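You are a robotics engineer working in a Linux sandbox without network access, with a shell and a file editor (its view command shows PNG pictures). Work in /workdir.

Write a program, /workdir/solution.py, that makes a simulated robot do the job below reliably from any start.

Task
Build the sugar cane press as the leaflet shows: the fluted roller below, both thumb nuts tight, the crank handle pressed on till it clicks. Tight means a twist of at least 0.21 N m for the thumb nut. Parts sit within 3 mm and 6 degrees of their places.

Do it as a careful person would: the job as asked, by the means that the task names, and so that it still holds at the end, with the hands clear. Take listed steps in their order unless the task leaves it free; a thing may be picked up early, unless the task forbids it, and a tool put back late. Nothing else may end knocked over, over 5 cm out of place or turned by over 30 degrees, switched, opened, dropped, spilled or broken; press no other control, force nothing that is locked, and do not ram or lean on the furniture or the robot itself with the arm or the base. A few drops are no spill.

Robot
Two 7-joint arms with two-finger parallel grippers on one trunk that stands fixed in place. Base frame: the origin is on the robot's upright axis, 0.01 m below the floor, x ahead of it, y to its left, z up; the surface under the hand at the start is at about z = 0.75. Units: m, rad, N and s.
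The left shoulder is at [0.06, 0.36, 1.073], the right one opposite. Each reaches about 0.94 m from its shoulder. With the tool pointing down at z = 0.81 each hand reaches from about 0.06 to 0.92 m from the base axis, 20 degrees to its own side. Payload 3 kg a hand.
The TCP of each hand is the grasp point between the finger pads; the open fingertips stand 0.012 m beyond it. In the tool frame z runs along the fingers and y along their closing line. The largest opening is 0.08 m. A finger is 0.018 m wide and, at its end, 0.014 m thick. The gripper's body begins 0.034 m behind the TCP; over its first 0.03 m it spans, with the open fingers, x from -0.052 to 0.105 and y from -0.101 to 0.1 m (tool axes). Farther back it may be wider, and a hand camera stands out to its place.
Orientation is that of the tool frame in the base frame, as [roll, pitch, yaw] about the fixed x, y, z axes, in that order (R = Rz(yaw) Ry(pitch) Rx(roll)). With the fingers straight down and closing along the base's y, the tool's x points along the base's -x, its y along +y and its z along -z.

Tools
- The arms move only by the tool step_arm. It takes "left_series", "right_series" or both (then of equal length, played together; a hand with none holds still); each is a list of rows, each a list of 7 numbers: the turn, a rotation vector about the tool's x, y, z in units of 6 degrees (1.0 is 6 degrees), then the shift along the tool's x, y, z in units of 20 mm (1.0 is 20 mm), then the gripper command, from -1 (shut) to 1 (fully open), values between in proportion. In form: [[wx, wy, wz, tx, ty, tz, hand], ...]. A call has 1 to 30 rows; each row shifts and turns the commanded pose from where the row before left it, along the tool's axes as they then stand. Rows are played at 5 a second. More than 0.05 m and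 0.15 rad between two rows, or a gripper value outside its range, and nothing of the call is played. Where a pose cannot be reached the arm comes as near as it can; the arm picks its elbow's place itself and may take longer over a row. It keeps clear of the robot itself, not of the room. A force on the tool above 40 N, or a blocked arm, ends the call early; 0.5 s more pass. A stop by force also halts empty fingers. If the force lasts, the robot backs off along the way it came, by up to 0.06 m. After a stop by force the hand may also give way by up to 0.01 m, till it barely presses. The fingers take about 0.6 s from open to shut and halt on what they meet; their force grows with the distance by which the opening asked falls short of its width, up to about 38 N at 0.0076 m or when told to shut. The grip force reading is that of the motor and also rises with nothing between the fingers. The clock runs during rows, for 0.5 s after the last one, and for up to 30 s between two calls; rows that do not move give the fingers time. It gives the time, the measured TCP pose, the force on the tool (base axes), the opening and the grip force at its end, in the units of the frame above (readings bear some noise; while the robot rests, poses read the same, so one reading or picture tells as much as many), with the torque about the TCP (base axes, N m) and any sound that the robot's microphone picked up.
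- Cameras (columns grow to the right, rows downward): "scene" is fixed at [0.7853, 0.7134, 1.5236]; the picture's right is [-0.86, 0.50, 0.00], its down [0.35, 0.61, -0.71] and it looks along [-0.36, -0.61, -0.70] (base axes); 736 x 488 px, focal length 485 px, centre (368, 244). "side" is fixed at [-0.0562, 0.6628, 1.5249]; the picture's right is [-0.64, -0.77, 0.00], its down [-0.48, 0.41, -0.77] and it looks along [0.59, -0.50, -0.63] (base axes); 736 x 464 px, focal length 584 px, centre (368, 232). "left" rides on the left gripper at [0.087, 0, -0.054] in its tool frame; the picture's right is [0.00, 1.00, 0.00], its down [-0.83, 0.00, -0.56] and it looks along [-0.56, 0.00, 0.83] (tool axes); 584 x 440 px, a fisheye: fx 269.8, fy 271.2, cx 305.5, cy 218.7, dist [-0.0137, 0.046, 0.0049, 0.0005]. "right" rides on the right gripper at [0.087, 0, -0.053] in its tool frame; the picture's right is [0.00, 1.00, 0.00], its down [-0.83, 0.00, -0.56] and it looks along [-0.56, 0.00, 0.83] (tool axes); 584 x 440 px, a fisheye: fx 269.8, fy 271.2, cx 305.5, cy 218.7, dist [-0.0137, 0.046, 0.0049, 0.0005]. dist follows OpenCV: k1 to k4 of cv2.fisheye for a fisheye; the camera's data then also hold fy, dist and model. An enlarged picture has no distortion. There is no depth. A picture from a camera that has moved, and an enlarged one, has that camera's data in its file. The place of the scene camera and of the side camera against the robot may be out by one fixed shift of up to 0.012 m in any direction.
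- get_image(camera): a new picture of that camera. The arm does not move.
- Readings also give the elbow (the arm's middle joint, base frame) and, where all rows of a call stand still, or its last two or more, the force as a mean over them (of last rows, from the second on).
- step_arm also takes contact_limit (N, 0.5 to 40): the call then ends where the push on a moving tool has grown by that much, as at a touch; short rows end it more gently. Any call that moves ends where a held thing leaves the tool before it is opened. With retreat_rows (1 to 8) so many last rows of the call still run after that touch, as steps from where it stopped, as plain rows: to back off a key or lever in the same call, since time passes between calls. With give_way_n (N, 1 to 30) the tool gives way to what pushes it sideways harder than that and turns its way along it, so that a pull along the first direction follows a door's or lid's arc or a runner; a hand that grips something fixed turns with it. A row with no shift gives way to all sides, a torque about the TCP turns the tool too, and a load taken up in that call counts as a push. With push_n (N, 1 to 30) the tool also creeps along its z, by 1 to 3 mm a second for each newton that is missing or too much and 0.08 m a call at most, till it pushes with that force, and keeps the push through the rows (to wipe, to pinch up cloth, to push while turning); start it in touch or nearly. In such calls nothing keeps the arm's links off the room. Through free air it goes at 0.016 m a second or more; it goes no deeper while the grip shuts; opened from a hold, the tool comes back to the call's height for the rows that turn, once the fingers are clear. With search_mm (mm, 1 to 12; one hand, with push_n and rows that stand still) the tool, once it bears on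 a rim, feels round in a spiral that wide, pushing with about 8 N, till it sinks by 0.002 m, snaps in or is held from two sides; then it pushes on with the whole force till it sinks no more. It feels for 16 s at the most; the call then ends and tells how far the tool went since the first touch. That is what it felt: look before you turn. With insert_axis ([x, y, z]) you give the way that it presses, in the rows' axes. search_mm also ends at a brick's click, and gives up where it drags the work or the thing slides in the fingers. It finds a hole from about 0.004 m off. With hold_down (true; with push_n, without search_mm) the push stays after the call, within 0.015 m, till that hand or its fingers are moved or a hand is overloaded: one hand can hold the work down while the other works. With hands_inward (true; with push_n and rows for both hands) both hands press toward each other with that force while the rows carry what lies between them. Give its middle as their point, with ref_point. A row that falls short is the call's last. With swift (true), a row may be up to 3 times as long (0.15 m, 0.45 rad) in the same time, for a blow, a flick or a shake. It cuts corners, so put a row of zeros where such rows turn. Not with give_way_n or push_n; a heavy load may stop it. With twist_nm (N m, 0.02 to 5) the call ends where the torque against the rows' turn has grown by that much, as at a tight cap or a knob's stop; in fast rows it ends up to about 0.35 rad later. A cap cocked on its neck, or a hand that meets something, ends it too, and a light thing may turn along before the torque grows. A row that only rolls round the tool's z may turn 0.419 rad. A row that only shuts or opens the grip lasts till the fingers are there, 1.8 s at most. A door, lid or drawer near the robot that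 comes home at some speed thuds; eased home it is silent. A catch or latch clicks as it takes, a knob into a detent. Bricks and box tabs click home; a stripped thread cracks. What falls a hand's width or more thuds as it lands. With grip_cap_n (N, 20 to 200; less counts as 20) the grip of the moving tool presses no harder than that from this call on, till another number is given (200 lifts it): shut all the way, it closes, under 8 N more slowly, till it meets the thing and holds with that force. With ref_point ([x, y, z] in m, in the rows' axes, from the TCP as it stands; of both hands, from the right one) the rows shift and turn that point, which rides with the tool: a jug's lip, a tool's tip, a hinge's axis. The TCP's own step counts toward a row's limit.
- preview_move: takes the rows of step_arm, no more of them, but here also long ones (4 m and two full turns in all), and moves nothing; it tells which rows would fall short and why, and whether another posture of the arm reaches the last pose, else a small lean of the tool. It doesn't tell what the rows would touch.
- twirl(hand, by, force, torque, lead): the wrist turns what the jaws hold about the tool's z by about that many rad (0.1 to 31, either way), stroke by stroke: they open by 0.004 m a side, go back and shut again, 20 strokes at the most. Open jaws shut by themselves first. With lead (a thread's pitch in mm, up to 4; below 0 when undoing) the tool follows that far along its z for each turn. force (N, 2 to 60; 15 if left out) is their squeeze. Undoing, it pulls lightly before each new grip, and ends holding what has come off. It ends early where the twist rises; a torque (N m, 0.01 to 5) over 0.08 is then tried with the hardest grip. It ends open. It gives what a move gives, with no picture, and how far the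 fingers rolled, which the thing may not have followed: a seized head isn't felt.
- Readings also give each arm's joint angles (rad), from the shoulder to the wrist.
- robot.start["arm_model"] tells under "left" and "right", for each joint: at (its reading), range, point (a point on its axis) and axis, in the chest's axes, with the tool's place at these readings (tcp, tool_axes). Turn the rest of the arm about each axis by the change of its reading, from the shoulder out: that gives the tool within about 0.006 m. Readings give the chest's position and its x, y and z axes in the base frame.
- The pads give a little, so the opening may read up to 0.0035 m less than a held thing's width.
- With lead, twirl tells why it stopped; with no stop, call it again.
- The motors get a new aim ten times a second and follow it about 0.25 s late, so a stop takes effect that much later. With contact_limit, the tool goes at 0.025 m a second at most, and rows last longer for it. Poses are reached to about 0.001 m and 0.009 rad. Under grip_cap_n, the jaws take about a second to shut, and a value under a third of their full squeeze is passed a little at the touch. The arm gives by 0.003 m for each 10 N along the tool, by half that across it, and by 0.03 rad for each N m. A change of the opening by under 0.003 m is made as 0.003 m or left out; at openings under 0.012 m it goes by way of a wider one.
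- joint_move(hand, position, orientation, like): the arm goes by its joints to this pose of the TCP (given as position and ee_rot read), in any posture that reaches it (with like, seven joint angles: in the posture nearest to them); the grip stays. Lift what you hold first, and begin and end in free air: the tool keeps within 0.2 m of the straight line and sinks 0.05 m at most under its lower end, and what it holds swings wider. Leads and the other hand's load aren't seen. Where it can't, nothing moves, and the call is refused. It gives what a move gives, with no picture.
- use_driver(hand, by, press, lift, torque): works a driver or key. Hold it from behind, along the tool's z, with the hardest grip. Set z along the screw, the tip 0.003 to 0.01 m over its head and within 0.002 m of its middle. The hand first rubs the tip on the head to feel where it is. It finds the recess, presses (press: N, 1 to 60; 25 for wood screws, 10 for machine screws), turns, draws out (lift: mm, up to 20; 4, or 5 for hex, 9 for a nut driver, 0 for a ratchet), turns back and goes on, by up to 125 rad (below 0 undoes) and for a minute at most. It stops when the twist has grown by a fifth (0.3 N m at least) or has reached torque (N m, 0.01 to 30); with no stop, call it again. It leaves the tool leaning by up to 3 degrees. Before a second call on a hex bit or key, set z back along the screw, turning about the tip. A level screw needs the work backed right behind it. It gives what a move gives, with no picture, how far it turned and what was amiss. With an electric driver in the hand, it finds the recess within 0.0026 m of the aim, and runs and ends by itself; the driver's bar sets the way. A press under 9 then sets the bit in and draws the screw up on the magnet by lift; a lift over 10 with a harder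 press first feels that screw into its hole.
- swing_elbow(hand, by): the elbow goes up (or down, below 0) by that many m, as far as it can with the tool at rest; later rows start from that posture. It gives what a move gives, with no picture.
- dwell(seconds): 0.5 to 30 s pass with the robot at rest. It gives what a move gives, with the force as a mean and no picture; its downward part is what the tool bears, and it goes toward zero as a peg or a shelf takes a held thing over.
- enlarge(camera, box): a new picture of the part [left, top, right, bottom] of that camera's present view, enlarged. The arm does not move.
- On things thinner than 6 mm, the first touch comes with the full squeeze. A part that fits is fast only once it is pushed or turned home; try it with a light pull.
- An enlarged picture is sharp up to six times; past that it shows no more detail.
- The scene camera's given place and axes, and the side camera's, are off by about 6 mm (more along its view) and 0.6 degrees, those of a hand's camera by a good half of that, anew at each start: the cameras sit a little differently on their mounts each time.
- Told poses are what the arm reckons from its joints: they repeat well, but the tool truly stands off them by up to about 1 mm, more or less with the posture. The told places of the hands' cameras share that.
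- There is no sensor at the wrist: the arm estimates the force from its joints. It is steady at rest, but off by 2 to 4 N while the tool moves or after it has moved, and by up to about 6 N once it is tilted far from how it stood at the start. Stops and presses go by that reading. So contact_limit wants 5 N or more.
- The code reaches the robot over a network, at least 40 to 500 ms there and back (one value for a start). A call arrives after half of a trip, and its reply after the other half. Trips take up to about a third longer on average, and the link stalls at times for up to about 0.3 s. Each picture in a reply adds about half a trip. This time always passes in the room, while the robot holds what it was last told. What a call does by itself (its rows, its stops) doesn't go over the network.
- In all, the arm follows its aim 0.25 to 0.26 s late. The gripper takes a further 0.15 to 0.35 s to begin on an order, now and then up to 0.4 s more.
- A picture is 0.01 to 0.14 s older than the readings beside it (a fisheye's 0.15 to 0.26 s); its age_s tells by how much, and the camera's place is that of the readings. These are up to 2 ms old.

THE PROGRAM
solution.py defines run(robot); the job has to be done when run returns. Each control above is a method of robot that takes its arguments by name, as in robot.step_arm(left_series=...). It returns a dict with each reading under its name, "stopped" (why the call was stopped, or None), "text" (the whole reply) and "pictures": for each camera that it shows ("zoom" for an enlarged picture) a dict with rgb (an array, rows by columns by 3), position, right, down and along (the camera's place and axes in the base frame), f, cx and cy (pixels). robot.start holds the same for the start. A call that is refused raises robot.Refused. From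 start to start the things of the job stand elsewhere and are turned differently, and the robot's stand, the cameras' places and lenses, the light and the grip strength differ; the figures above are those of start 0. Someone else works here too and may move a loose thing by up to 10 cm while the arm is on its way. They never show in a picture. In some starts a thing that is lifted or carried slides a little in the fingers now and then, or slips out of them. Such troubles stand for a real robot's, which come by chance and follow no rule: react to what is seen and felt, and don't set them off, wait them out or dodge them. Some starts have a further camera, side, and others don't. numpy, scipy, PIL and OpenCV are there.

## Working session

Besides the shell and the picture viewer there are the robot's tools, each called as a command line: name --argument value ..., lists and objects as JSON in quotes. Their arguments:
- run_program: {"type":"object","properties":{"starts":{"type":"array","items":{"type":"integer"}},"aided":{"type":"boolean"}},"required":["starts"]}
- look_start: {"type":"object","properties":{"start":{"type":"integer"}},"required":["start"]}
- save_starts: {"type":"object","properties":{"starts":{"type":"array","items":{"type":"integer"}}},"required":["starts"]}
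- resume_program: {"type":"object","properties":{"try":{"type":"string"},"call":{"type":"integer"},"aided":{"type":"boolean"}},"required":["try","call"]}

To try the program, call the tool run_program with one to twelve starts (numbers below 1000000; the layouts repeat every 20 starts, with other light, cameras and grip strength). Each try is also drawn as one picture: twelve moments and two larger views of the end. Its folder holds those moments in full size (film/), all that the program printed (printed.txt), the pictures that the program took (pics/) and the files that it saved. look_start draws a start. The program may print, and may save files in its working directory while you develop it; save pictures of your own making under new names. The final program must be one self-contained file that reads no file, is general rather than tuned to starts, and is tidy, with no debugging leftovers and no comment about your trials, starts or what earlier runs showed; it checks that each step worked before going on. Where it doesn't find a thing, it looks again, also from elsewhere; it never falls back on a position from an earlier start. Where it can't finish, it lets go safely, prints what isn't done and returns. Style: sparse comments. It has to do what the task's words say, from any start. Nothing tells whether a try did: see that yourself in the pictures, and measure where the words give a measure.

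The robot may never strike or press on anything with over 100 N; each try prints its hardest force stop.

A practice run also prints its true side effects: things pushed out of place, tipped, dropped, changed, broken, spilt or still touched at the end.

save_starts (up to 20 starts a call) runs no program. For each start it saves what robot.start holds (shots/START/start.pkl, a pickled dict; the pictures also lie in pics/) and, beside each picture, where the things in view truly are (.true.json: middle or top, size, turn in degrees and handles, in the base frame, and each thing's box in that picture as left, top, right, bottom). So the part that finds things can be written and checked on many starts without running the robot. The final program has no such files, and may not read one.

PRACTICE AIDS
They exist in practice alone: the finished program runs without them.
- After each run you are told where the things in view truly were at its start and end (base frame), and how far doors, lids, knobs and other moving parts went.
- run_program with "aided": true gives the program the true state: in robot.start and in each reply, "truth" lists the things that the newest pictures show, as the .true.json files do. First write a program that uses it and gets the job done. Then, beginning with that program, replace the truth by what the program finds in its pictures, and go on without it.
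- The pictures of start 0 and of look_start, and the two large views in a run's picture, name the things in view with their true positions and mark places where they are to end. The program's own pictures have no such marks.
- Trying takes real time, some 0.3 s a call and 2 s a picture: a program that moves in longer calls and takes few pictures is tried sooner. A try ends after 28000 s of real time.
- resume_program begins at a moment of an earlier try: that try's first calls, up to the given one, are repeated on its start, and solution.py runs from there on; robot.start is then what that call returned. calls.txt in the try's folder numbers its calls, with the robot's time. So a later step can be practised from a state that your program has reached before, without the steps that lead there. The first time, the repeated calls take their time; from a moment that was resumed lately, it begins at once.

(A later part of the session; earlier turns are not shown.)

```bash
cd /workdir && cat src/c_vision.py
```

```text
# ---------------------------------------------------------------- seeing

def edge_field(lab, blur):
    """Per pixel, the direction of the colour edge as (cos, sin) of twice its angle, scaled by its clarity."""
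    gx, gy = cv2.Scharr(lab, -1, 1, 0) / 32, cv2.Scharr(lab, -1, 0, 1) / 32
    xx, yy, xy = (cv2.GaussianBlur(dot(a, b), (0, 0), blur) for a, b in ((gx, gx), (gy, gy), (gx, gy)))
    return np.dstack([xx - yy, 2 * xy]) / (xx + yy + 1.6 ** 2)[..., None]


def sample(image, pixels, how=cv2.INTER_LINEAR):
    pixels = pixels.astype(np.float32)
    return cv2.remap(image, pixels[..., 0], pixels[..., 1], how)


def grid(**axes):
    """All nudges over the given (half range, step) of x, y, z, rx, ry, rz."""
    spans = [axes.get(name, (0, 1)) for name in ("x", "y", "z", "rx", "ry", "rz")]
    values = [np.arange(-round(half / step), round(half / step) + 1) * step for half, step in spans]
    return np.stack(np.meshgrid(*values), -1).reshape(-1, 6).astype(float)


def plane(xs, ys, z):
    return np.stack(np.meshgrid(xs, ys, z), -1)[:, :, 0]


def in_axes(turn):
    return np.kron(np.eye(2), turn)


class View:
    """An undistorted picture; mount is the camera's offset from its told place, shared by all its views."""

    def __init__(self, picture, mount, hand):
        u, _, v = np.linalg.svd(np.c_[picture["right"], picture["down"], picture["along"]])
        self.told, self.mount, self.hand = pose(picture["position"], u @ v), mount, hand
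        self.f, self.centre = picture["f"], np.array([picture["cx"], picture["cy"]]) - 0.5
        lab = cv2.cvtColor(np.asarray(picture["rgb"], np.float32) / 255, cv2.COLOR_RGB2Lab)
        self.lab = cv2.GaussianBlur(lab, (0, 0), 0.7)
        self.size = np.array(lab.shape[1::-1])
        self.fields = {}
        self.picture, self.call = picture, DEV["calls"]  #dev

    @property
    def T(self):
        return self.told @ pose(self.mount[:3], spin(self.mount[3:]))

    def project(self, points):
        local = carry(inv(self.T), points)
        return local[..., :2] / np.maximum(local[..., 2:], 1e-3) * self.f + self.centre

    def shows(self, points):
        pixels = self.project(points)
        return ((pixels > 3) & (pixels < self.size - 4)).all(-1)

    def sees(self, points, screens):
        """Which points are in the picture and hidden neither by the screens nor by the hand."""
        seen = self.shows(points)
        for screen in [*screens, self.hand]:
            seen[seen] = ~screen.hides(points[seen], self.T[:3, 3])
        return seen

    def unexplained(self, things):
        """A mask without the edges of the things."""
        mask = np.ones(self.lab.shape[:2], np.float32)
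        for thing in things:
            for u, v in Outline(thing.model, thing.T, self, most=9000).placed(thing.T)[1].round().astype(int):
                mask[v - 1:v + 2, u - 1:u + 2] = 0
        return mask

    def pixel_size(self, point):
        return max(carry(inv(self.T), point)[2], 0.03) / self.f

    def along_sight(self, point, steps):
        """The nudges with their rise turned into the line of sight."""
        sight = point - self.T[:3, 3]
        return steps + steps[:, 2:3] * np.r_[sight[:2] / sight[2], 0, 0, 0, 0]

    def field(self, level):
        if level not in self.fields:
            lab = self.lab
            for _ in range(level):
                lab = cv2.pyrDown(lab)
            self.fields[level] = edge_field(lab / np.float32(1.25 ** level), 0.7)
        return self.fields[level]

    def nearest_edges(self, pixels, normals, reach):
        """Signed distance along each normal to the likeliest edge, and that edge's clarity."""
        steps = np.arange(-np.ceil(reach) - 1, np.ceil(reach) + 1.01, 0.5)
        line = pixels[:, None] + steps[:, None] * normals[:, None]
        beside = (normals[:, ::-1] * [1.5, -1.5])[:, None]
        colours = sum(sample(self.lab, line + k * beside, cv2.INTER_CUBIC) for k in (-1, 0, 1)) / 3
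        slope, steps = np.linalg.norm(colours[:, 2:] - colours[:, :-2], axis=2), steps[2:-2]
        before, here, after = slope[:, :-2], slope[:, 1:-1], slope[:, 2:]
        merit = ((here > before) & (here >= after)) * here ** 0.7 * np.exp(-0.5 * (steps / (0.6 * reach)) ** 2)
        best = np.arange(len(pixels)), merit.argmax(1)
        a, b, c = before[best], here[best], after[best]
        distance = steps[best[1]] + 0.5 * np.clip(0.5 * (a - c) / (a - 2 * b + c - 1e-9), -1, 1)
        return distance, np.clip((b - 0.8) / 2.2, 0, 1) * (merit[best] > 0)


class Outline:
    """The edge points of a model that one view can show."""

    def __init__(self, model, T, view, screens=(), most=700):
        self.view, eye = view, view.T[:3, 3]
        index, points, rim = model.outline(carry(inv(T), eye))
        keep = view.sees(carry(T, points), screens)
        sight = unit(carry(inv(T), eye) - points)
        length = np.linalg.norm(np.cross(model.tangent[index], sight), axis=1)
        keep = np.flatnonzero(keep & (length > 0.15))
        keep = keep[::len(keep) // most + 1]
        self.points, self.tangents = points[keep], model.tangent[index[keep]]
        self.weights = np.where(rim[keep], 1, 0.4) * length[keep]
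        self.pixel = view.pixel_size(carry(T, self.points.mean(0) if len(keep) else model.middle))

    def level(self, size):
        """How often the picture has to be halved for pixels of this size."""
        return int(np.clip(np.round(np.log2(size / self.pixel)), 0, 4))

    def placed(self, T):
        points = carry(T, self.points)
        pixels = self.view.project(points)
        along = unit(self.view.project(carry(T, self.points + 1e-4 * self.tangents)) - pixels)
        return points, pixels, along[:, ::-1] * [-1, 1]


def outlines(model, T, views, screens=(), most=700):
    found = [Outline(model, T, view, screens, most) for view in views]
    return [outline for outline in found if len(outline.points) >= 15]


def rated_sweep(model, T, views, steps, grain, screens=(), pivot=None):
    """The best of many trial nudges of T about the pivot, and how well its edges are met; grain: their spacing."""
    pivot = carry(T, model.middle) if pivot is None else pivot
    turns, total, count = spin(steps[:, 3:]), np.zeros(len(steps)), 1e-9
    for outline in outlines(model, T, views, screens, 250):
        points, _, n = outline.placed(T)
        level = outline.level(grain / 2)
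        pixels = outline.view.project((points - pivot) @ turns.transpose(0, 2, 1) + pivot + steps[:, None, :3])
        wanted = np.c_[n[:, 0] ** 2 - n[:, 1] ** 2, 2 * n[:, 0] * n[:, 1]]
        total += dot(sample(outline.view.field(level), pixels / 2 ** level), wanted) @ outline.weights
        count += outline.weights.sum()
    best = np.argmax(total - 1e-6 * np.abs(steps).sum(1))
    return pose(pivot + steps[best, :3], turns[best]) @ pose(-pivot) @ T, total[best] / count


def sweep(*arguments):
    return rated_sweep(*arguments)[0]


def fit(model, T, views, spread, reach, screens=(), axes=np.eye(3), expected=None):
    """Pulls the model onto the edges within reach. Gives its pose, the share of edges met and their information."""
    expected = T if expected is None else expected
    prior = in_axes(axes) @ np.diag(1 / np.square(spread)) @ in_axes(axes).T
    for k, scale in enumerate((1, 0.8, 0.6, 0.45, 0.3, 0.2, 0, 0)):
        if k in (0, 3):
            seen = outlines(model, T, views, screens)
        information, pull, met, count = np.zeros((6, 6)), np.zeros(6), 0.0, 1e-9
        for outline in seen:
            view = outline.view
            window = max(2.5, max(reach * scale, 2 * model.rough) / outline.pixel)
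            points, pixels, normals = outline.placed(T)
            miss, clarity = view.nearest_edges(pixels, normals, window)
            slope = np.stack([dot(view.project(points + 1e-6 * e) - pixels, normals) for e in np.eye(3)], 1) / 1e-6
            rows = np.c_[slope, np.cross(points - T[:3, 3], slope)]
            weight = outline.weights * clarity / (1 + (2.5 * miss / window) ** 2) ** 2 / (0.5 * window) ** 2
            information += rows.T @ (rows * weight[:, None])
            pull += rows.T @ (weight * miss)
            if scale == 0:
                level = outline.level(model.rough)
                field = sample(view.field(level), (pixels + miss[:, None] * normals)[None] / 2 ** level)[0]
                wanted = np.c_[normals[:, 0] ** 2 - normals[:, 1] ** 2, 2 * normals[:, 0] * normals[:, 1]]
                met += outline.weights @ (clarity * (np.abs(miss) < 0.6 * window) * (dot(unit(field), wanted) > 0.75))
                count += outline.weights.sum()
        T = nudged(T, np.linalg.solve(information + prior, pull + prior @ offset(T, expected)))
    return T, met / count, information


ON_TABLE = np.array([0.02, 0.02, 0.0004, 0.002, 0.002, 0.3])
STANDING = np.array([0.005, 0.005, 0.002, 0.0005, 0.0005, 0.1])
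GRIPPED = np.array([0.001, 0.001, 0.001, 0.005, 0.01, 0.01])
ANCHORED = np.array([0.002, 0.002, 0.001, 0.001, 0.001, 0.002])
RESTING = np.array([0.002, 0.002, 0.00005, 0.002, 0.002, 0.02])
GUIDED = np.array([0.0002, 0.0002, 0.003, 0.005, 0.005, 0.005])
HINGED = np.array([0.001, 0.002, 0.001, 0.002, 0.1, 0.002])
LOOSE = np.array([0.01, 0.01, 0.01, 0.02, 0.02, 0.1])


class Chart:
    """Edges of several views, drawn on level planes over the table, for finding shapes anywhere on it."""
    CELL, BINS = 1.5 * MM, 12

    def __init__(self, views, table, screens=(), known=(), area=(-np.inf, np.inf)):
        self.table, self.sheets, self.layers = table, [], {}
        fine = self.CELL / 2
        for view in views:
            eye = view.T[:3, 3]
            rays = np.c_[(np.array(SIGNS).clip(0) * view.size - view.centre) / view.f, np.ones(4)] @ view.T[:3, :3].T
            corners = eye[:2] + np.clip(rays[:, :2] / np.maximum(-rays[:, 2:], 0.05), -1.1, 1.1) * (eye[2] - table)
            origin, far = np.clip([corners.min(0), corners.max(0)], *area)
            xs, ys = (np.arange(a, b + 8 * fine, fine) for a, b in zip(origin, far))
            pixels = np.array([view.project(plane(xs, [y], table))[0] for y in ys], np.float32)
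            unexplained = sample(view.unexplained(known), pixels)
            field = cv2.pyrDown(edge_field(sample(view.lab, pixels), 1.0) * unexplained[..., None])
            points = plane(xs[2::4], ys[2::4], table)
            slant = np.linalg.norm((points - eye)[..., :2], axis=2) / (eye[2] - table)
            valid = cv2.erode(view.sees(points, screens).astype(np.uint8), None)
            weight = cv2.resize((valid / (0.15 + slant ** 2)).astype(np.float32), field.shape[1::-1])
            self.sheets.append((np.dstack([field * weight[..., None], weight]), origin, eye))
        self.origin = np.min([origin for _, origin, _ in self.sheets], 0)
        far = np.max([origin + np.array(sheet.shape[1::-1]) * self.CELL for sheet, origin, _ in self.sheets], 0)
        self.size = tuple(int(n) for n in (far - self.origin) / self.CELL)

    def layer(self, level):
        """For each edge direction, how well it is met at level * 4 mm over the table."""
        if level not in self.layers:
            total = 0
            for sheet, origin, eye in self.sheets:
                scale = 1 - level * 4 * MM / (eye[2] - self.table)
                corner = (eye[:2] + (origin - eye[:2]) * scale - self.origin) / self.CELL
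                total = total + cv2.warpAffine(sheet, np.c_[np.eye(2) * scale, corner], self.size)
            field = total[..., :2] / (total[..., 2:] + 1e-3)
            angles = np.arange(self.BINS, dtype=np.float32) * np.float32(2 * np.pi / self.BINS)
            self.layers[level] = [np.maximum(100 * (field[..., 0] * np.cos(a) + field[..., 1] * np.sin(a)), -40)
                                  .astype(np.int8) for a in angles]
        return self.layers[level]

    def candidates(self, model, face, period, count):
        """The likeliest places of a model that lies on the given face."""
        face = shift(*-carry(face, model.middle)[:2]) @ face
        index, points, rim = model.outline(carry(inv(face), [0.002, 0.003, 5.0]))
        points, tangents = carry(face, points), model.tangent[index] @ face[:3, :3].T
        keep = np.flatnonzero(rim & (np.abs(tangents[:, 2]) < 0.9))
        angles = np.arctan2(tangents[keep, 1], tangents[keep, 0]) + np.pi / 2
        rarity = np.cumsum((np.cos(2 * (angles[:, None] - angles)) > 0.5).sum(1) ** -0.6)
        chosen = np.searchsorted(rarity, (np.arange(64) + 0.5) / 64 * rarity[-1])
        points, angles = points[keep[chosen]], angles[chosen]
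        radius = np.hypot(*points[:, :2].T).max()
        pad, (width, height) = int(radius / self.CELL) + 2, self.size
        yaws = np.linspace(0, period, int(np.ceil(period / min(9 * DEG, 2.6 * self.CELL / radius))), endpoint=False)
        best, turn = np.full((height, width), -9999, np.int16), np.zeros((height, width), np.int16)
        layers = [self.layer(round(z / (4 * MM))) for z in points[:, 2]]
        for k, yaw in enumerate(yaws):
            total = np.zeros((height + 2 * pad, width + 2 * pad), np.int16)
            cells = pad - np.round(carry(rz(yaw), points)[:, :2] / self.CELL).astype(int)
            bins = np.round((angles + yaw) * self.BINS / np.pi).astype(int) % self.BINS
            for (u, v), b, layer in zip(cells, bins, layers):
                total[v:v + height, u:u + width] += layer[b]
            total = total[pad:-pad, pad:-pad]
            np.copyto(turn, k, where=total > best)
            np.maximum(best, total, out=best)
        found = []
        for _ in range(count):
            v, u = np.unravel_index(best.argmax(), best.shape)
            T = shift(*(self.origin + np.array([u, v]) * self.CELL), self.table) @ rz(yaws[turn[v, u]]) @ face
            found.append(Thing(model, T, score=best[v, u] / 6400))
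            cv2.circle(best, (int(u), int(v)), 10, -9999, -1)
        return found


def clearest(things):
    return sorted(things, key=lambda thing: -thing.score)


def best_views(model, T, views, screens, share=0.55):
    points = carry(T, model.point[::len(model.point) // 40])
    shares = np.array([view.sees(points, screens).mean() for view in views])
    distances = [np.linalg.norm(view.T[:3, 3] - T[:3, 3]) for view in views]
    return [views[k] for k in np.argsort(distances - shares)[:3] if shares[k] > share]


def find_frame(views, table):
    """The press frame in any of the views, or None; the table's height need only be roughly known."""
    found = []
    for view in views:
        for guess in Chart([view], table).candidates(FRAME, UPRIGHT, np.pi, 3):
            for S in HALF_TURN:
                steps = grid(x=(0.008, 0.002), y=(0.008, 0.002), z=(0.03, 0.01), rz=(3 * DEG, 1.5 * DEG))
                trial = sweep(FRAME, guess.T @ S, [view], view.along_sight(guess.T[:3, 3], steps), 0.003)
                trial, score, _ = fit(FRAME, trial, [view], LOOSE, 0.004)
                found.append(Thing(FRAME, trial, score=score * view.shows(carry(trial, FRAME.point[::9])).mean()))
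    best = clearest(found)[0]
    return best if best.score > 0.4 else None


def calibrate(frame, views, mount):
    """Sets the camera's mount from views of the frame. Gives the frame's pose, or None if they don't agree."""
    sightings = []
    for view in views:
        steps = grid(x=(0.02, 0.002), y=(0.02, 0.002), z=(0.016, 0.008)) @ in_axes(view.T[:3, :3]).T
        T, score, information = fit(FRAME, sweep(FRAME, frame, [view], steps, 0.003), [view], LOOSE, 0.004)
        T, score, information = fit(FRAME, T, [view], LOOSE, 0.002)
        if score > 0.35:
            doubt = np.linalg.inv(information) * 4 + np.diag(np.square([3e-4] * 3 + [1e-3] * 3))
            sightings.append((view.told, inv(view.T) @ T, np.linalg.cholesky(np.linalg.inv(doubt)).T))
    if len(sightings) < 3:
        return None

    def misfit(x):
        camera = pose(x[:3], spin(x[3:6]))
        errors = [weight @ offset(nudged(frame, x[6:]), told @ camera @ seen) for told, seen, weight in sightings]
        return np.concatenate(errors + [x[:3] / 0.005, x[3:6] / 0.008])

    solution = least_squares(misfit, np.zeros(12), loss="soft_l1", f_scale=2.0, x_scale=MM)
    if np.median(np.abs(solution.fun)) > 2:
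        return None
    mount[:] = solution.x[:6]
    return nudged(frame, solution.x[6:])


def match_leaflet(views, T, steps, inset, doubt=0):
    """The nudge of T at which the leaflet's rim is whitest inside against outside; T itself is favoured by doubt."""
    def rim(inset):
        foot = [(-96 + inset, y, max(1.8 * inset, 0)) for y in range(-200, 201, 20)]
        sides = [(-96 + 0.562 * z, a * (210 - inset), z) for z in range(10, 200, 12) for a in (1, -1)]
        return np.array(foot + sides) * MM @ trials[:, :3, :3].transpose(0, 2, 1) + trials[:, None, :3, 3]

    trials = np.array([T @ nudged(np.eye(4), step) for step in steps])
    inner, outer, total = rim(inset), rim(-inset), np.where(steps.any(1), 0.0, doubt)
    for view in views:
        white = view.lab[..., 0] - np.hypot(view.lab[..., 1], view.lab[..., 2])
        contrast = sample(white, view.project(inner)) - sample(white, view.project(outer))
        total += (contrast.clip(-15, 15) * view.shows(inner) * view.shows(outer)).sum(1)
    return trials[total.argmax()]


def find_leaflet(views, frame):
    T = match_leaflet(views, frame @ shift(x=0.3), grid(x=(0.1, 0.005), y=(0.15, 0.15), rz=(25 * DEG, 2 * DEG)), 5)
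    T = match_leaflet(views, T, grid(y=(0.3, 0.004)), 5)
    return Thing(LEAFLET, match_leaflet(views, T, grid(x=(0.008, MM), y=(0.006, 0.002), rz=(2 * DEG, 0.4 * DEG)), 2))


def likeness(kind, T, views, screens, usual=False, spread=ON_TABLE):
    """A part fitted near T, scored also by what tells it from its look-alikes."""
    T, score, _ = fit(kind.model, T, views, spread, 0.003, screens)

    def seen(model, at, front):
        return fit(model, at, views, ON_TABLE / 20, 0.002, [*screens, Thing(front, T)])[1]

    if kind is FLUTED:
        score += 0.6 * (min(seen(LONG_END, T, SMOOTH.model), 0.4) - 0.2)
    elif kind is SMOOTH:
        score -= 0.6 * (min(max(seen(LONG_END, T @ S, SMOOTH.model) for S in HALF_TURN), 0.4) - 0.2)
    elif kind is PLATE and usual:
        score = min(score + 0.1, (score + 2 * seen(PLATE_REST, T, PLATE.model)) / 3)
    return Thing(kind.model, T, kind, score, usual)


def on_bench_top(frame, point):
    place = carry(inv(frame), point)[:2]
    return (BENCH_TOP[0] < place).all() and (place < BENCH_TOP[1]).all()


def find_parts(views, frame, screens):
    """The parts that lie around the frame in their usual way, the clearest first."""
    chart, claims, found = Chart(views, frame[2, 3], screens), [], []
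    steps = grid(x=(0.003, 0.0015), y=(0.003, 0.0015), rz=(6 * DEG, 2 * DEG))
    for kind in ORDER:
        model, (lying, period) = kind.model, kind.faces[0]
        for guess in chart.candidates(model, shift(z=kind.raised) @ lying, period, 7):
            near, heart = best_views(model, guess.T, views, screens), carry(guess.T, model.heart)
            for S in HALF_TURN[:1 + (period > 4)] if near and on_bench_top(frame, heart) else ():
                T = sweep(model, pose(heart) @ S @ pose(-heart) @ guess.T, near, steps, 0.002, screens)
                claims.append(likeness(kind, T, near, screens, usual=True))
    for claim in sorted(claims, key=lambda claim: (0.45 - claim.score) * claim.model.radius ** 0.5):
        if claim.score > 0.5 and not any(claim.overlaps(other) for other in found + screens):
            found.append(claim)
    return clearest(found)


def home_in(kind, T, view, views, screens):
    """The best fit of a part that one view shows at about T, though nearer or leaning more or less."""
    model = kind.model
    steps = grid(x=(0.003, 0.0015), y=(0.003, 0.0015), z=(0.021, 0.003), rz=(4 * DEG, 4 * DEG)) + [0, 0, 0.009, 0, 0, 0]
    T = sweep(model, T, views, view.along_sight(carry(T, model.heart), steps), 0.003, screens)
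    scatter = np.random.default_rng(0).normal(size=(6, 900, 6)) * np.linspace(0, 1, 900)[:, None] ** 0.3
    lean = min(0.008 / model.radius, 12 * DEG)
    for k, steps in enumerate(scatter * [0.002, 0.002, 0.005, lean, lean, 0.3 * lean]):
        T = sweep(model, T, views, steps * 0.8 ** k, 0.004 * 0.8 ** k, screens)
    return clearest(likeness(kind, T @ S, views, screens, spread=LOOSE) for S in HALF_TURN[:1 + (kind is FLUTED)])[0]


def turn_over(kind, place, views, screens):
    """The best fit of a part at about this place on any of its faces, favoured a little over leaning ones."""
    model, found = kind.model, []
    steps = grid(x=(0.006, 0.002), y=(0.006, 0.002), z=(0.008, 0.004), rz=(12 * DEG, 6 * DEG))
    for face, period in kind.faces:
        for yaw in np.arange(0, period - 0.01, 30 * DEG):
            T = pose(place) @ rz(yaw) @ pose(turn=face[:3, :3]) @ pose(-model.middle)
            found.append(likeness(kind, sweep(model, T, views, steps, 0.002, screens), views, screens, spread=STANDING))
    best = clearest(found)[0]
    best.score += 0.03
    return best


def laid_flat(part, views, screens, table):
    """The part fitted as lying on the table, on the nearest of its faces."""
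    up = max((part.T[:3, :3] @ face[2, :3] for face, _ in part.kind.faces), key=lambda up: up[2])
    T = pose(part.middle, spin(np.cross(up, UP))) @ pose(-part.middle) @ part.T
    T = shift(z=table) @ part.model.standing(T)
    return likeness(part.kind, T, best_views(part.model, T, views, screens, 0.3), screens)


def glimpses(kind, views, frame, things, lifts):
    """For each face of the kind, the poses that single views suggest, rated by all views; each with its view."""
    model, guesses = kind.model, [[] for _ in kind.faces]
    lean = np.arcsin(min(0.34, 0.02 / model.radius))
    turns = [UPRIGHT] + [about(k * lean) for about in (rx, ry) for k in (1, -1, 2, -2)]
    leaflets, depths = [thing for thing in things if thing.model is LEAFLET], grid(z=(0.015, 0.003))
    for view, lift in itertools.product(views, lifts):
        reach = np.inf if lift < 0.008 else 0.12 + model.radius
        chart = Chart([view], frame[2, 3] + lift, leaflets, things, (frame[:2, 3] - reach, frame[:2, 3] + reach))
        for (alike, (face, period)), turn in itertools.product(zip(guesses, kind.faces), turns):
            for guess in chart.candidates(model, model.standing(turn @ face), max(period, np.pi / 2), 4):
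                if on_bench_top(frame, guess.middle):
                    guess.T, rating = rated_sweep(model, guess.T, views, view.along_sight(guess.middle, depths), 0.003)
                    guess.score = rating + guess.score / 2
                    alike.append((guess, view))
    return [sorted(alike, key=lambda pair: -pair[0].score) for alike in guesses]


def find_tumbled(kind, views, frame, things, lifts):
    """Likely parts of this kind in any pose, with their lowest points about lifts above the table."""
    model, found = kind.model, []
    for alike in glimpses(kind, views, frame, things, lifts):
        tried = []
        for guess, view in alike:
            nearby = sum(np.linalg.norm(guess.middle - place) < 0.04 for place in tried)
            if len(tried) < 24 / len(kind.faces) and nearby < 4:
                tried.append(guess.middle)
                found.append(home_in(kind, guess.T, view, best_views(model, guess.T, views, things, 0.3), things))

    def possible(part):
        height = part.bottom - frame[2, 3]
        borne = height < 0.012 or any(min(part.distance(thing.points(2), 0.008), thing.distance(part.points(2), 0.008))
                                      < 0.008 for thing in things)
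        cuts = (part.cuts(thing, 0.012 if thing.model in (LEAFLET, ROLLER_REST) else 0.003) for thing in things)
        return borne and height > -4 * MM and not any(cuts)

    found += [laid_flat(part, views, things, frame[2, 3]) for part in clearest(found)[:3]]
    found, tried = clearest(filter(possible, found)), []
    for part in found if model.radius < 0.04 else ():
        if len(tried) < 3 and part.score > 0.3 and not any(map(part.overlaps, tried)):
            tried.append(turn_over(kind, part.middle, best_views(model, part.T, views, things, 0.3), things))
    return found + list(filter(possible, tried))
```

```bash
cd /workdir && grep -n "SETBACK\|guess\|carry\|drawer" runs/057_start187/log.txt | head -20; ls runs/057_start187 | head -20; cat t40.py; cat src/x_dev.py; cat src/x_run.py; cat mk.py; cat final.py
```

```text
20:  63   drawer 69.52218449115752
21:  65   carry 26 [45, 45, 45, 69, 69, 69, 145, 145, 99]
23:  67 SETBACK test drop
26:  78   guess juice pan 0.48 [-120.9   -3.2   27.8  -14.4   -5.4   -3.1]
28:  87   guess juice pan 0.61 [-140.8   -1.9   19.2   -4.2    0.4   -0.2]
31: 108   guess juice pan 0.72 [-145.9    8.8   46.8   30.7   16.3   -2.6]
35: 131   guess juice pan 0.72 [-142.6  -19.    29.1  -17.2    2.    -0.8]
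40: 155   guess juice pan 0.77 [216.1 -35.3  58.5 -37.6 -41.   84.7]
43: 178   guess juice pan 0.64 [-133.5  -42.1   15.1   14.4   -1.2    1.1]
47: 200   guess juice pan 0.54 [-180.2  105.4   27.2   19.1   23.6   89. ]
50: 223   guess juice pan 0.6 [-147.2  -12.6   43.4  -33.6   21.1    0.4]
53: 246   guess juice pan 0.6 [-145.5    9.    49.3   31.5   19.8   -3.1]
57: 269   guess juice pan 0.68 [-135.9  -23.3   20.8  -17.6    1.7   -0.8]
60: 292   guess juice pan 0.36 [-118.7  -30.1   32.9   -4.    -4.8   89.1]
63: 305   guess juice pan 0.64 [-160.2  -16.2   51.9   27.3  -31.6   91.1]
66: 327   guess juice pan 0.48 [-140.1   83.5   49.1    7.3   30.7   -1.8]
68: 340   guess juice pan 0.45 [-147.5  -12.9   44.1  -34.6   21.6    0.3]
69: 340 SETBACK no juice pan is in sight
71: 354   guess juice pan 0.49 [-145.5    8.7   48.1   31.1   15.8   -2.7]
75: 377   guess juice pan 0.6 [-135.6  -23.8   20.2  -17.6    1.4   -0.7]
calls.txt
film
film.png
log.txt
pics
printed.txt
s0057_pick.jpg
s0059_pick.jpg
solution.py
state00.pkl
state01.pkl
import sys,glob,re
for r in sys.argv[1:]:
  for d in sorted(glob.glob('runs/%s_*'%r)):
    L=[l.split() for l in open(d+'/log.txt') if len(l.split())>1]
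    for i,w in enumerate(L):
        if w[1]=='CHAOS':
            j=next((k for k in range(i,len(L)) if L[k][1] in('STEP','DONE')),len(L))
            fail=[' '.join(x[3:])[:40] for x in L[i:j] if x[1]=='FAILED']
            tr=[' '.join(x[2:]) for x in L[i:i+7] if x[1]=='TRUE']
            if fail: print(d[5:8],d[-3:],w[0],' || '.join(tr),'->',fail[0])

# ---- dev
import pickle, time, traceback, os, base64
np.set_printoptions(precision=2, suppress=True, linewidth=220)
UNITS = np.array([1 / MM] * 3 + [1 / DEG] * 3)
DEV = dict(calls=0, snaps=0, log=None, truth={}, t=0)
def note(*a):
    if DEV['log']: print("%4d" % DEV['calls'], *a, file=DEV['log'], flush=True)
def show(T): return np.r_[T[:3, 3] / MM, spin_of(T[:3, :3]) / DEG].round(1)
def snap(tag, view, *things):
    if not DEV['log']: return
    im = cv2.resize(np.ascontiguousarray(view.picture['rgb'][..., ::-1]), None, fx=1.5, fy=1.5, interpolation=cv2.INTER_CUBIC)
    for t, c in zip(things, [(0, 255, 0), (255, 255, 0)] * 9):
        o = Outline(t.model, t.T, view, [x for x in things if x is not t], 5000)
        if len(o.points):
            for u, v in o.placed(t.T)[1]: cv2.circle(im, (int(round((u + .5) * 1.5 - .5)), int(round((v + .5) * 1.5 - .5))), 1, c, -1)
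    DEV['snaps'] += 1
    cv2.imwrite("s%04d_%s.jpg" % (view.call, tag), im[::-1, ::-1], [1, 85])
class Spy:
    def __init__(self, robot): self.robot, self.start, self.Refused = robot, robot.start, robot.Refused
    def __getattr__(self, name):
        def f(**k):
            DEV['calls'] += 1
            try: r = getattr(self.robot, name)(**k)
            except self.Refused as e: note("REFUSED", name, e); raise
            if r.get('stopped') and 'as much as was asked' not in r['stopped']: note("STOP", name, r['stopped'])
            if name == 'preview_move' and 'fall short' in r['text']: note("PREVIEW", r['text'][:300].replace('\n', ' | '))
            if name == 'step_arm': [note("SHORT", l[:200]) for l in r['text'].split('\n') if 'out of reach' in l]
            for key in r:
                if 'sound' in key or 'hear' in key: note("SOUND", key, r[key])
            if 'truth' in r and DEV.get('lost') and name == 'enlarge':
                what, F = DEV.pop('lost'); DEV['calls'] += 1
                seen = [t for x in (r['truth'], self.robot.get_image(camera='scene')['truth']) for t in (sum(x.values(), []) if isinstance(x, dict) else x)]
                for c, t in {tuple((carry(inv(F), t['centre']) / MM).round().astype(int).tolist()): t for t in seen if t['name'] == what}.items():
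                    note("TRUE", what, c, ((np.array(t['foot_top_z']) - F[2, 3]) / MM).round(), round(t['yaw'] - heading(F) / DEG), 'tilt', t.get('tilt'))
            DEV['t'] = r.get('time_s', DEV['t'])
            for h in ('left', 'right'):
                if h + '_elbow' in r and abs(r[h + '_elbow'][1]) > DEV.get(h, 0.5) + 0.02: DEV[h] = abs(r[h + '_elbow'][1]); note("ELBOW", h, r[h + '_elbow'])
            return r
        return f
MODELS = dict(FRAME=FRAME, LEAFLET=LEAFLET, ROLLER_REST=ROLLER_REST, PLATE_REST=PLATE_REST, SURROUNDINGS=SURROUNDINGS)
def dump(job, step):
    if not DEV['log']: return
    pack = lambda L: [(ORDER.index(t.kind) if t.kind else [k for k, m in MODELS.items() if m is t.model][0], t.T, t.score, t.usual) for t in L]
    start = job.arms[0].robot.start
    slim = {k: v for k, v in start.items() if k not in ('pictures', 'text', 'truth')}
    slim['pictures'] = {h: dict(start['pictures'][h], rgb=start['pictures'][h]['rgb'].shape) for h in ('left', 'right')}
    pickle.dump(dict(step=step, calls=DEV['calls'], start=slim, table=job.table, fixed=pack(job.fixed), built=pack(job.built), loose=pack(job.loose),
                     arms=[(a.mount, a.frame, a.opening) for a in job.arms]), open('state%02d.pkl' % step, 'wb'))
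def restore(robot, d):
    now = robot.start
    for p in d['start']['pictures'].values(): p['rgb'] = np.zeros(p['rgb'], np.uint8)
    robot.start = d['start']; job = Assembly(robot)
    job.arms[0].state.update(now)
    un = lambda L: [Thing(ORDER[k].model, T, ORDER[k], s, f if isinstance(f, bool) else f == 0) if isinstance(k, int) else Thing(MODELS[k], T, None, s, f) for k, T, s, f in L]
    job.table, job.fixed, job.built, job.loose = d['table'], un(d['fixed']), un(d['built']), un(d['loose']); job.frame, job.leaflet = job.fixed[:2]
    for a, (m, f, o) in zip(job.arms, d['arms']): a.mount, a.frame, a.opening = m, f, o
    DEV['calls'] = d['calls']
    if hasattr(robot, 'robot'): job.arms[0].call('dwell', seconds=0.5)
    return job

def chaos(transfer, route):
    drops = DEV.get('drops', {})
    if DEV.get('step') in drops and not transfer.stopover:
        lo, hi = drops.pop(DEV['step']); arm = transfer.arm
        poses = arm.course(route, 0.03, 0.14, eased=False); k = max(4, min(int(DEV['rng'].uniform(lo, hi) + len(poses) * (lo < 0)), len(poses) + 4)); poses += poses[-1:] * 4
        rows = arm.rows(poses[:k]); arm.opening = min(arm.width + (0.03 if transfer.part.kind is PAN else 0.012), 0.08)
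        for r in rows[-4:]: r[6] = arm.opening / 0.04 - 1
        for i in range(-len(rows) // 30 * 30, 0, 30): arm.call("step_arm", **{arm.name + "_series": rows[i:i + 30 or None]})
        lost = Thing(transfer.part.model, transfer.T, transfer.part.kind)
        note("CHAOS", k, len(poses) - 4, show(inv(arm.frame) @ transfer.T)); DEV['lost'] = (lost.kind.name, arm.frame)
        raise Setback("test drop")
_print = print
def print(*a, **k):
    if k or not globals().get('DROPS'): _print(*a, **k)
def run(robot):
    DEV.update(log=open('log.txt', 'w'), calls=0, drops=dict(DROPS), rng=np.random.default_rng(int(robot.start['left_position'][0] * 1e4)))
    robot = Spy(robot); t0 = time.time()
    try:
        if STATE:
            d = pickle.loads(base64.b64decode(STATE)); job = restore(robot, d); first = len(job.built)
        else:
            job = Assembly(robot); job.survey(); first = 0
        DEV['job'] = job
        steps = [(kind, seat) for kind in ORDER for seat in kind.seats]
        for n in range(first, LAST):
            DEV['step'] = n; dump(job, n); note("STEP", n, steps[n][0].name, DEV['t'], round(time.time() - t0))
            try: job.install(*steps[n])
            except Setback as e:
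                note("FAILED", n, e)
                if not DROPS or n in (2, 3, 7) or job.carried: raise
                job.built.append(Thing(steps[n][0].model, shift(2.0), steps[n][0]))
        dump(job, LAST)
        for a in job.arms: job.park(a)
        note('DONE', DEV['t'], round(time.time() - t0))
    except Exception as e:
        traceback.print_exc(file=DEV['log']); print('EXC', e)
    DEV['log'].close()
import os,sys,base64,pickle
# mk.py LAST [run_dir step]
src=''.join(open('src/'+f).read() for f in ('a_geom.py','b_parts.py','c_vision.py','d_arm.py','e_task.py','x_dev.py'))
open('core.py','w').write(src)
st=''
if len(sys.argv)>2:
    b=open('runs/%s/state%02d.pkl'%(sys.argv[2],int(sys.argv[3])),'rb').read(); st=base64.b64encode(b).decode(); print('resume at call',pickle.loads(b)['calls'])
open('solution.py','w').write(src+'STATE=%r\nLAST=%s\nDROPS=%s\n'%(st,sys.argv[1],os.environ.get('DROPS','{}'))+open('src/x_run.py').read())
import re
src=''.join(open('src/'+f).read() for f in ('a_geom.py','b_parts.py','c_vision.py','d_arm.py','e_task.py'))
src=''.join(l for l in src.splitlines(True) if not l.rstrip().endswith('#dev'))
src=re.sub(r'\n+(# -{20})',r'\n\n\n\1',src).rstrip()+'\n'
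open('solution.py','w').write(src); print(len(src.splitlines()))
```

```bash
cd /workdir && cat t12.py; cat t42.py; cat par.sh; cat cases.py; cat m2.py
```

```text
from cases import *
C=pickle.load(open(sys.argv[1],'rb'))
for c in C[int(sys.argv[2])::2]:
    R,job,kind,V=open_case(c); t=time.time()
    gone=job.review(V); things=[x for x in job.things() if x.model is not SURROUNDINGS and (not x.kind or x.score>SURE)]
    F=sorted(find_tumbled(kind,V,job.frame.T,things,[0.004]),key=lambda p:-p.score)
    err=lambda p:min((np.linalg.norm(carry(inv(job.frame.T),p.middle)/MM-q),t) for q,t in c['true'])
    f=lambda p:'%.2f(e%d t%d/%d)'%(p.score,err(p)[0],np.arccos(p.T[2,2])/DEG,err(p)[1])
    vis=max(min(v.sees(carry(job.frame.T,q*MM)[None],[job.frame])[0] for v in V) for q,_ in c['true'])
    print(c['run'][9:],c['call'],kind.name[:5],'%.0fs'%(time.time()-t),'' if vis else 'hidden',*[f(p) for p in F[:1]],'|',*[f(p) for p in F[1:] if (err(p)[0]<6)!=(err(F[0])[0]<6)][:1],"gone",*["%s%.2f"%(p.kind.name[:3],p.score) for p in gone],flush=True)
from cases import *
import fin
C=pickle.load(open('cases_press.pkl','rb'))
C=[c for c in C if len({h for _,h in c['views']})==1 and len(c['views'])==3]+[None]
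for c in C[int(sys.argv[2])::2]:
    if c:
        R,job,kind,V=open_case(c); F=job.frame.T; job.review(V); things=[x for x in job.things() if x.model is not SURROUNDINGS and (not x.kind or x.score>SURE)]
    else:
        R=fin.Final('051_start329'); F=levelled(R.calibrate('right',(8,11,14,17),shift(.649,-.226,.734)@rz(3*DEG))); kind=TALL
        V=[R.view(k,'right') for k in (173,176,179)]; c=dict(run='051_start329',call=0,true=[(np.array([0,-86,102]),90)])
        things=[Thing(FRAME,F),find_leaflet(V,F)]+[Thing(k.model,F@k.seats[0],k) for k in (PAN,FLUTED,TALL)]
    t=time.time()
    G=clearest(find_tumbled(kind,V,F,things,np.arange(0.01,0.18,0.026)))
    err=lambda p:min((np.linalg.norm(carry(inv(F),p.middle)/MM-q),t) for q,t in c['true'])
    f=lambda p:'%.2f(e%d t%d/%d)'%(p.score,err(p)[0],np.arccos(p.T[2,2])/DEG,err(p)[1])
    print(c['run'][9:],c['call'],kind.name[:5],'%.0fs'%(time.time()-t),*[f(p) for p in G[:1]],'|',*[f(p) for p in G[1:] if (err(p)[0]<6)!=(err(G[0])[0]<6)][:1],flush=True)
export OMP_NUM_THREADS=1 OPENBLAS_NUM_THREADS=1
cp solution.py .keep.py; python3 mk.py 12; mv .keep.py solution.py; (python3 $1 $2 0 $3 > o1.txt 2>&1 & python3 $1 $2 1 $3 > o2.txt 2>&1; wait); sort -k1,1n -k2,2n o1.txt o2.txt | cut -c1-200
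from dg import *
STEPS=[(k,s) for k in ORDER for s in k.seats]
def best_hand(R,c):
    job=R.job; best=None
    for h in ('right','left'):
        v=R.view(c,h,0.08); sc=0
        for t in [job.frame,*job.loose]:
            if v.shows(t.points(9)).mean()>0.3: sc+=fit(t.model,t.T,[v],ANCHORED/8,0.001,[x for x in [job.frame] if x is not t])[1]
        if best is None or sc>best[0]: best=(sc,h)
    return best[1]
def collect(pattern,n=2):
    out=[]
    for d in sorted(glob.glob('runs/'+pattern)):
        L=[l.split() for l in open(d+'/log.txt')]
        for i,w in enumerate(L):
            if w[1:2]==['STEP']: step=int(w[2])
            if w[1:2]==['plan']: grasp=np.array(re.findall(r'-?\d+',' '.join(w).split('[')[1])[:2],float)*MM
            if w[1:2]==['CHAOS']:
                R=Run(d[5:],step); c=int(w[0]); cs=[x for x in sorted(R.files) if c<x<c+6*n+2][:n]
                tr=[' '.join(x) for x in L[i:i+7] if x[1:2]==['TRUE']]
                if len(cs)==n and tr and not any(x[1:2]==['carry'] for x in L[i:i+3]):
                    out.append(dict(run=d[5:],step=step,call=c,views=[(x,best_hand(R,x)) for x in cs],grasp=grasp,
                        true=[(np.array(eval(re.search(r'\(.*\)',t)[0])),int(t.split()[-1])) for t in tr]))
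    return out
def open_case(c):
    R,job=load(c['run'],c['step']); kind=STEPS[c['step']][0]
    mine=[p for p in job.loose if p.kind is kind]
    if mine: job.loose.remove(min(mine,key=lambda p:np.linalg.norm(p.middle[:2]-c['grasp'])))
    return R,job,kind,[R.view(x,h,0.08) for x,h in c['views']]
if __name__=='__main__':
    C=collect(sys.argv[1],int(sys.argv[3])); pickle.dump(C,open(sys.argv[2],'wb')); print(len(C))
from dg import *
ims=[]
for a in sys.argv[2:]:
    s,c=a.split('@'); R=Run(sys.argv[1]+'_start'+s); k=[x for x in sorted(R.files) if x>=int(c)][0]
    f=glob.glob(R.d+'/s%04d_*.jpg'%k)
    im=cv2.imread(f[0]) if f else cv2.imread(R.files[k])[::-1,::-1]
    sc=400/max(im.shape[:2]); im=cv2.resize(im,None,fx=sc,fy=sc,interpolation=cv2.INTER_AREA)
    cv2.putText(im,'%s@%d'%(s,k),(4,16),0,0.55,(255,255,0),2); ims.append(im)
tile(ims,'pics/m2.png',4)
```

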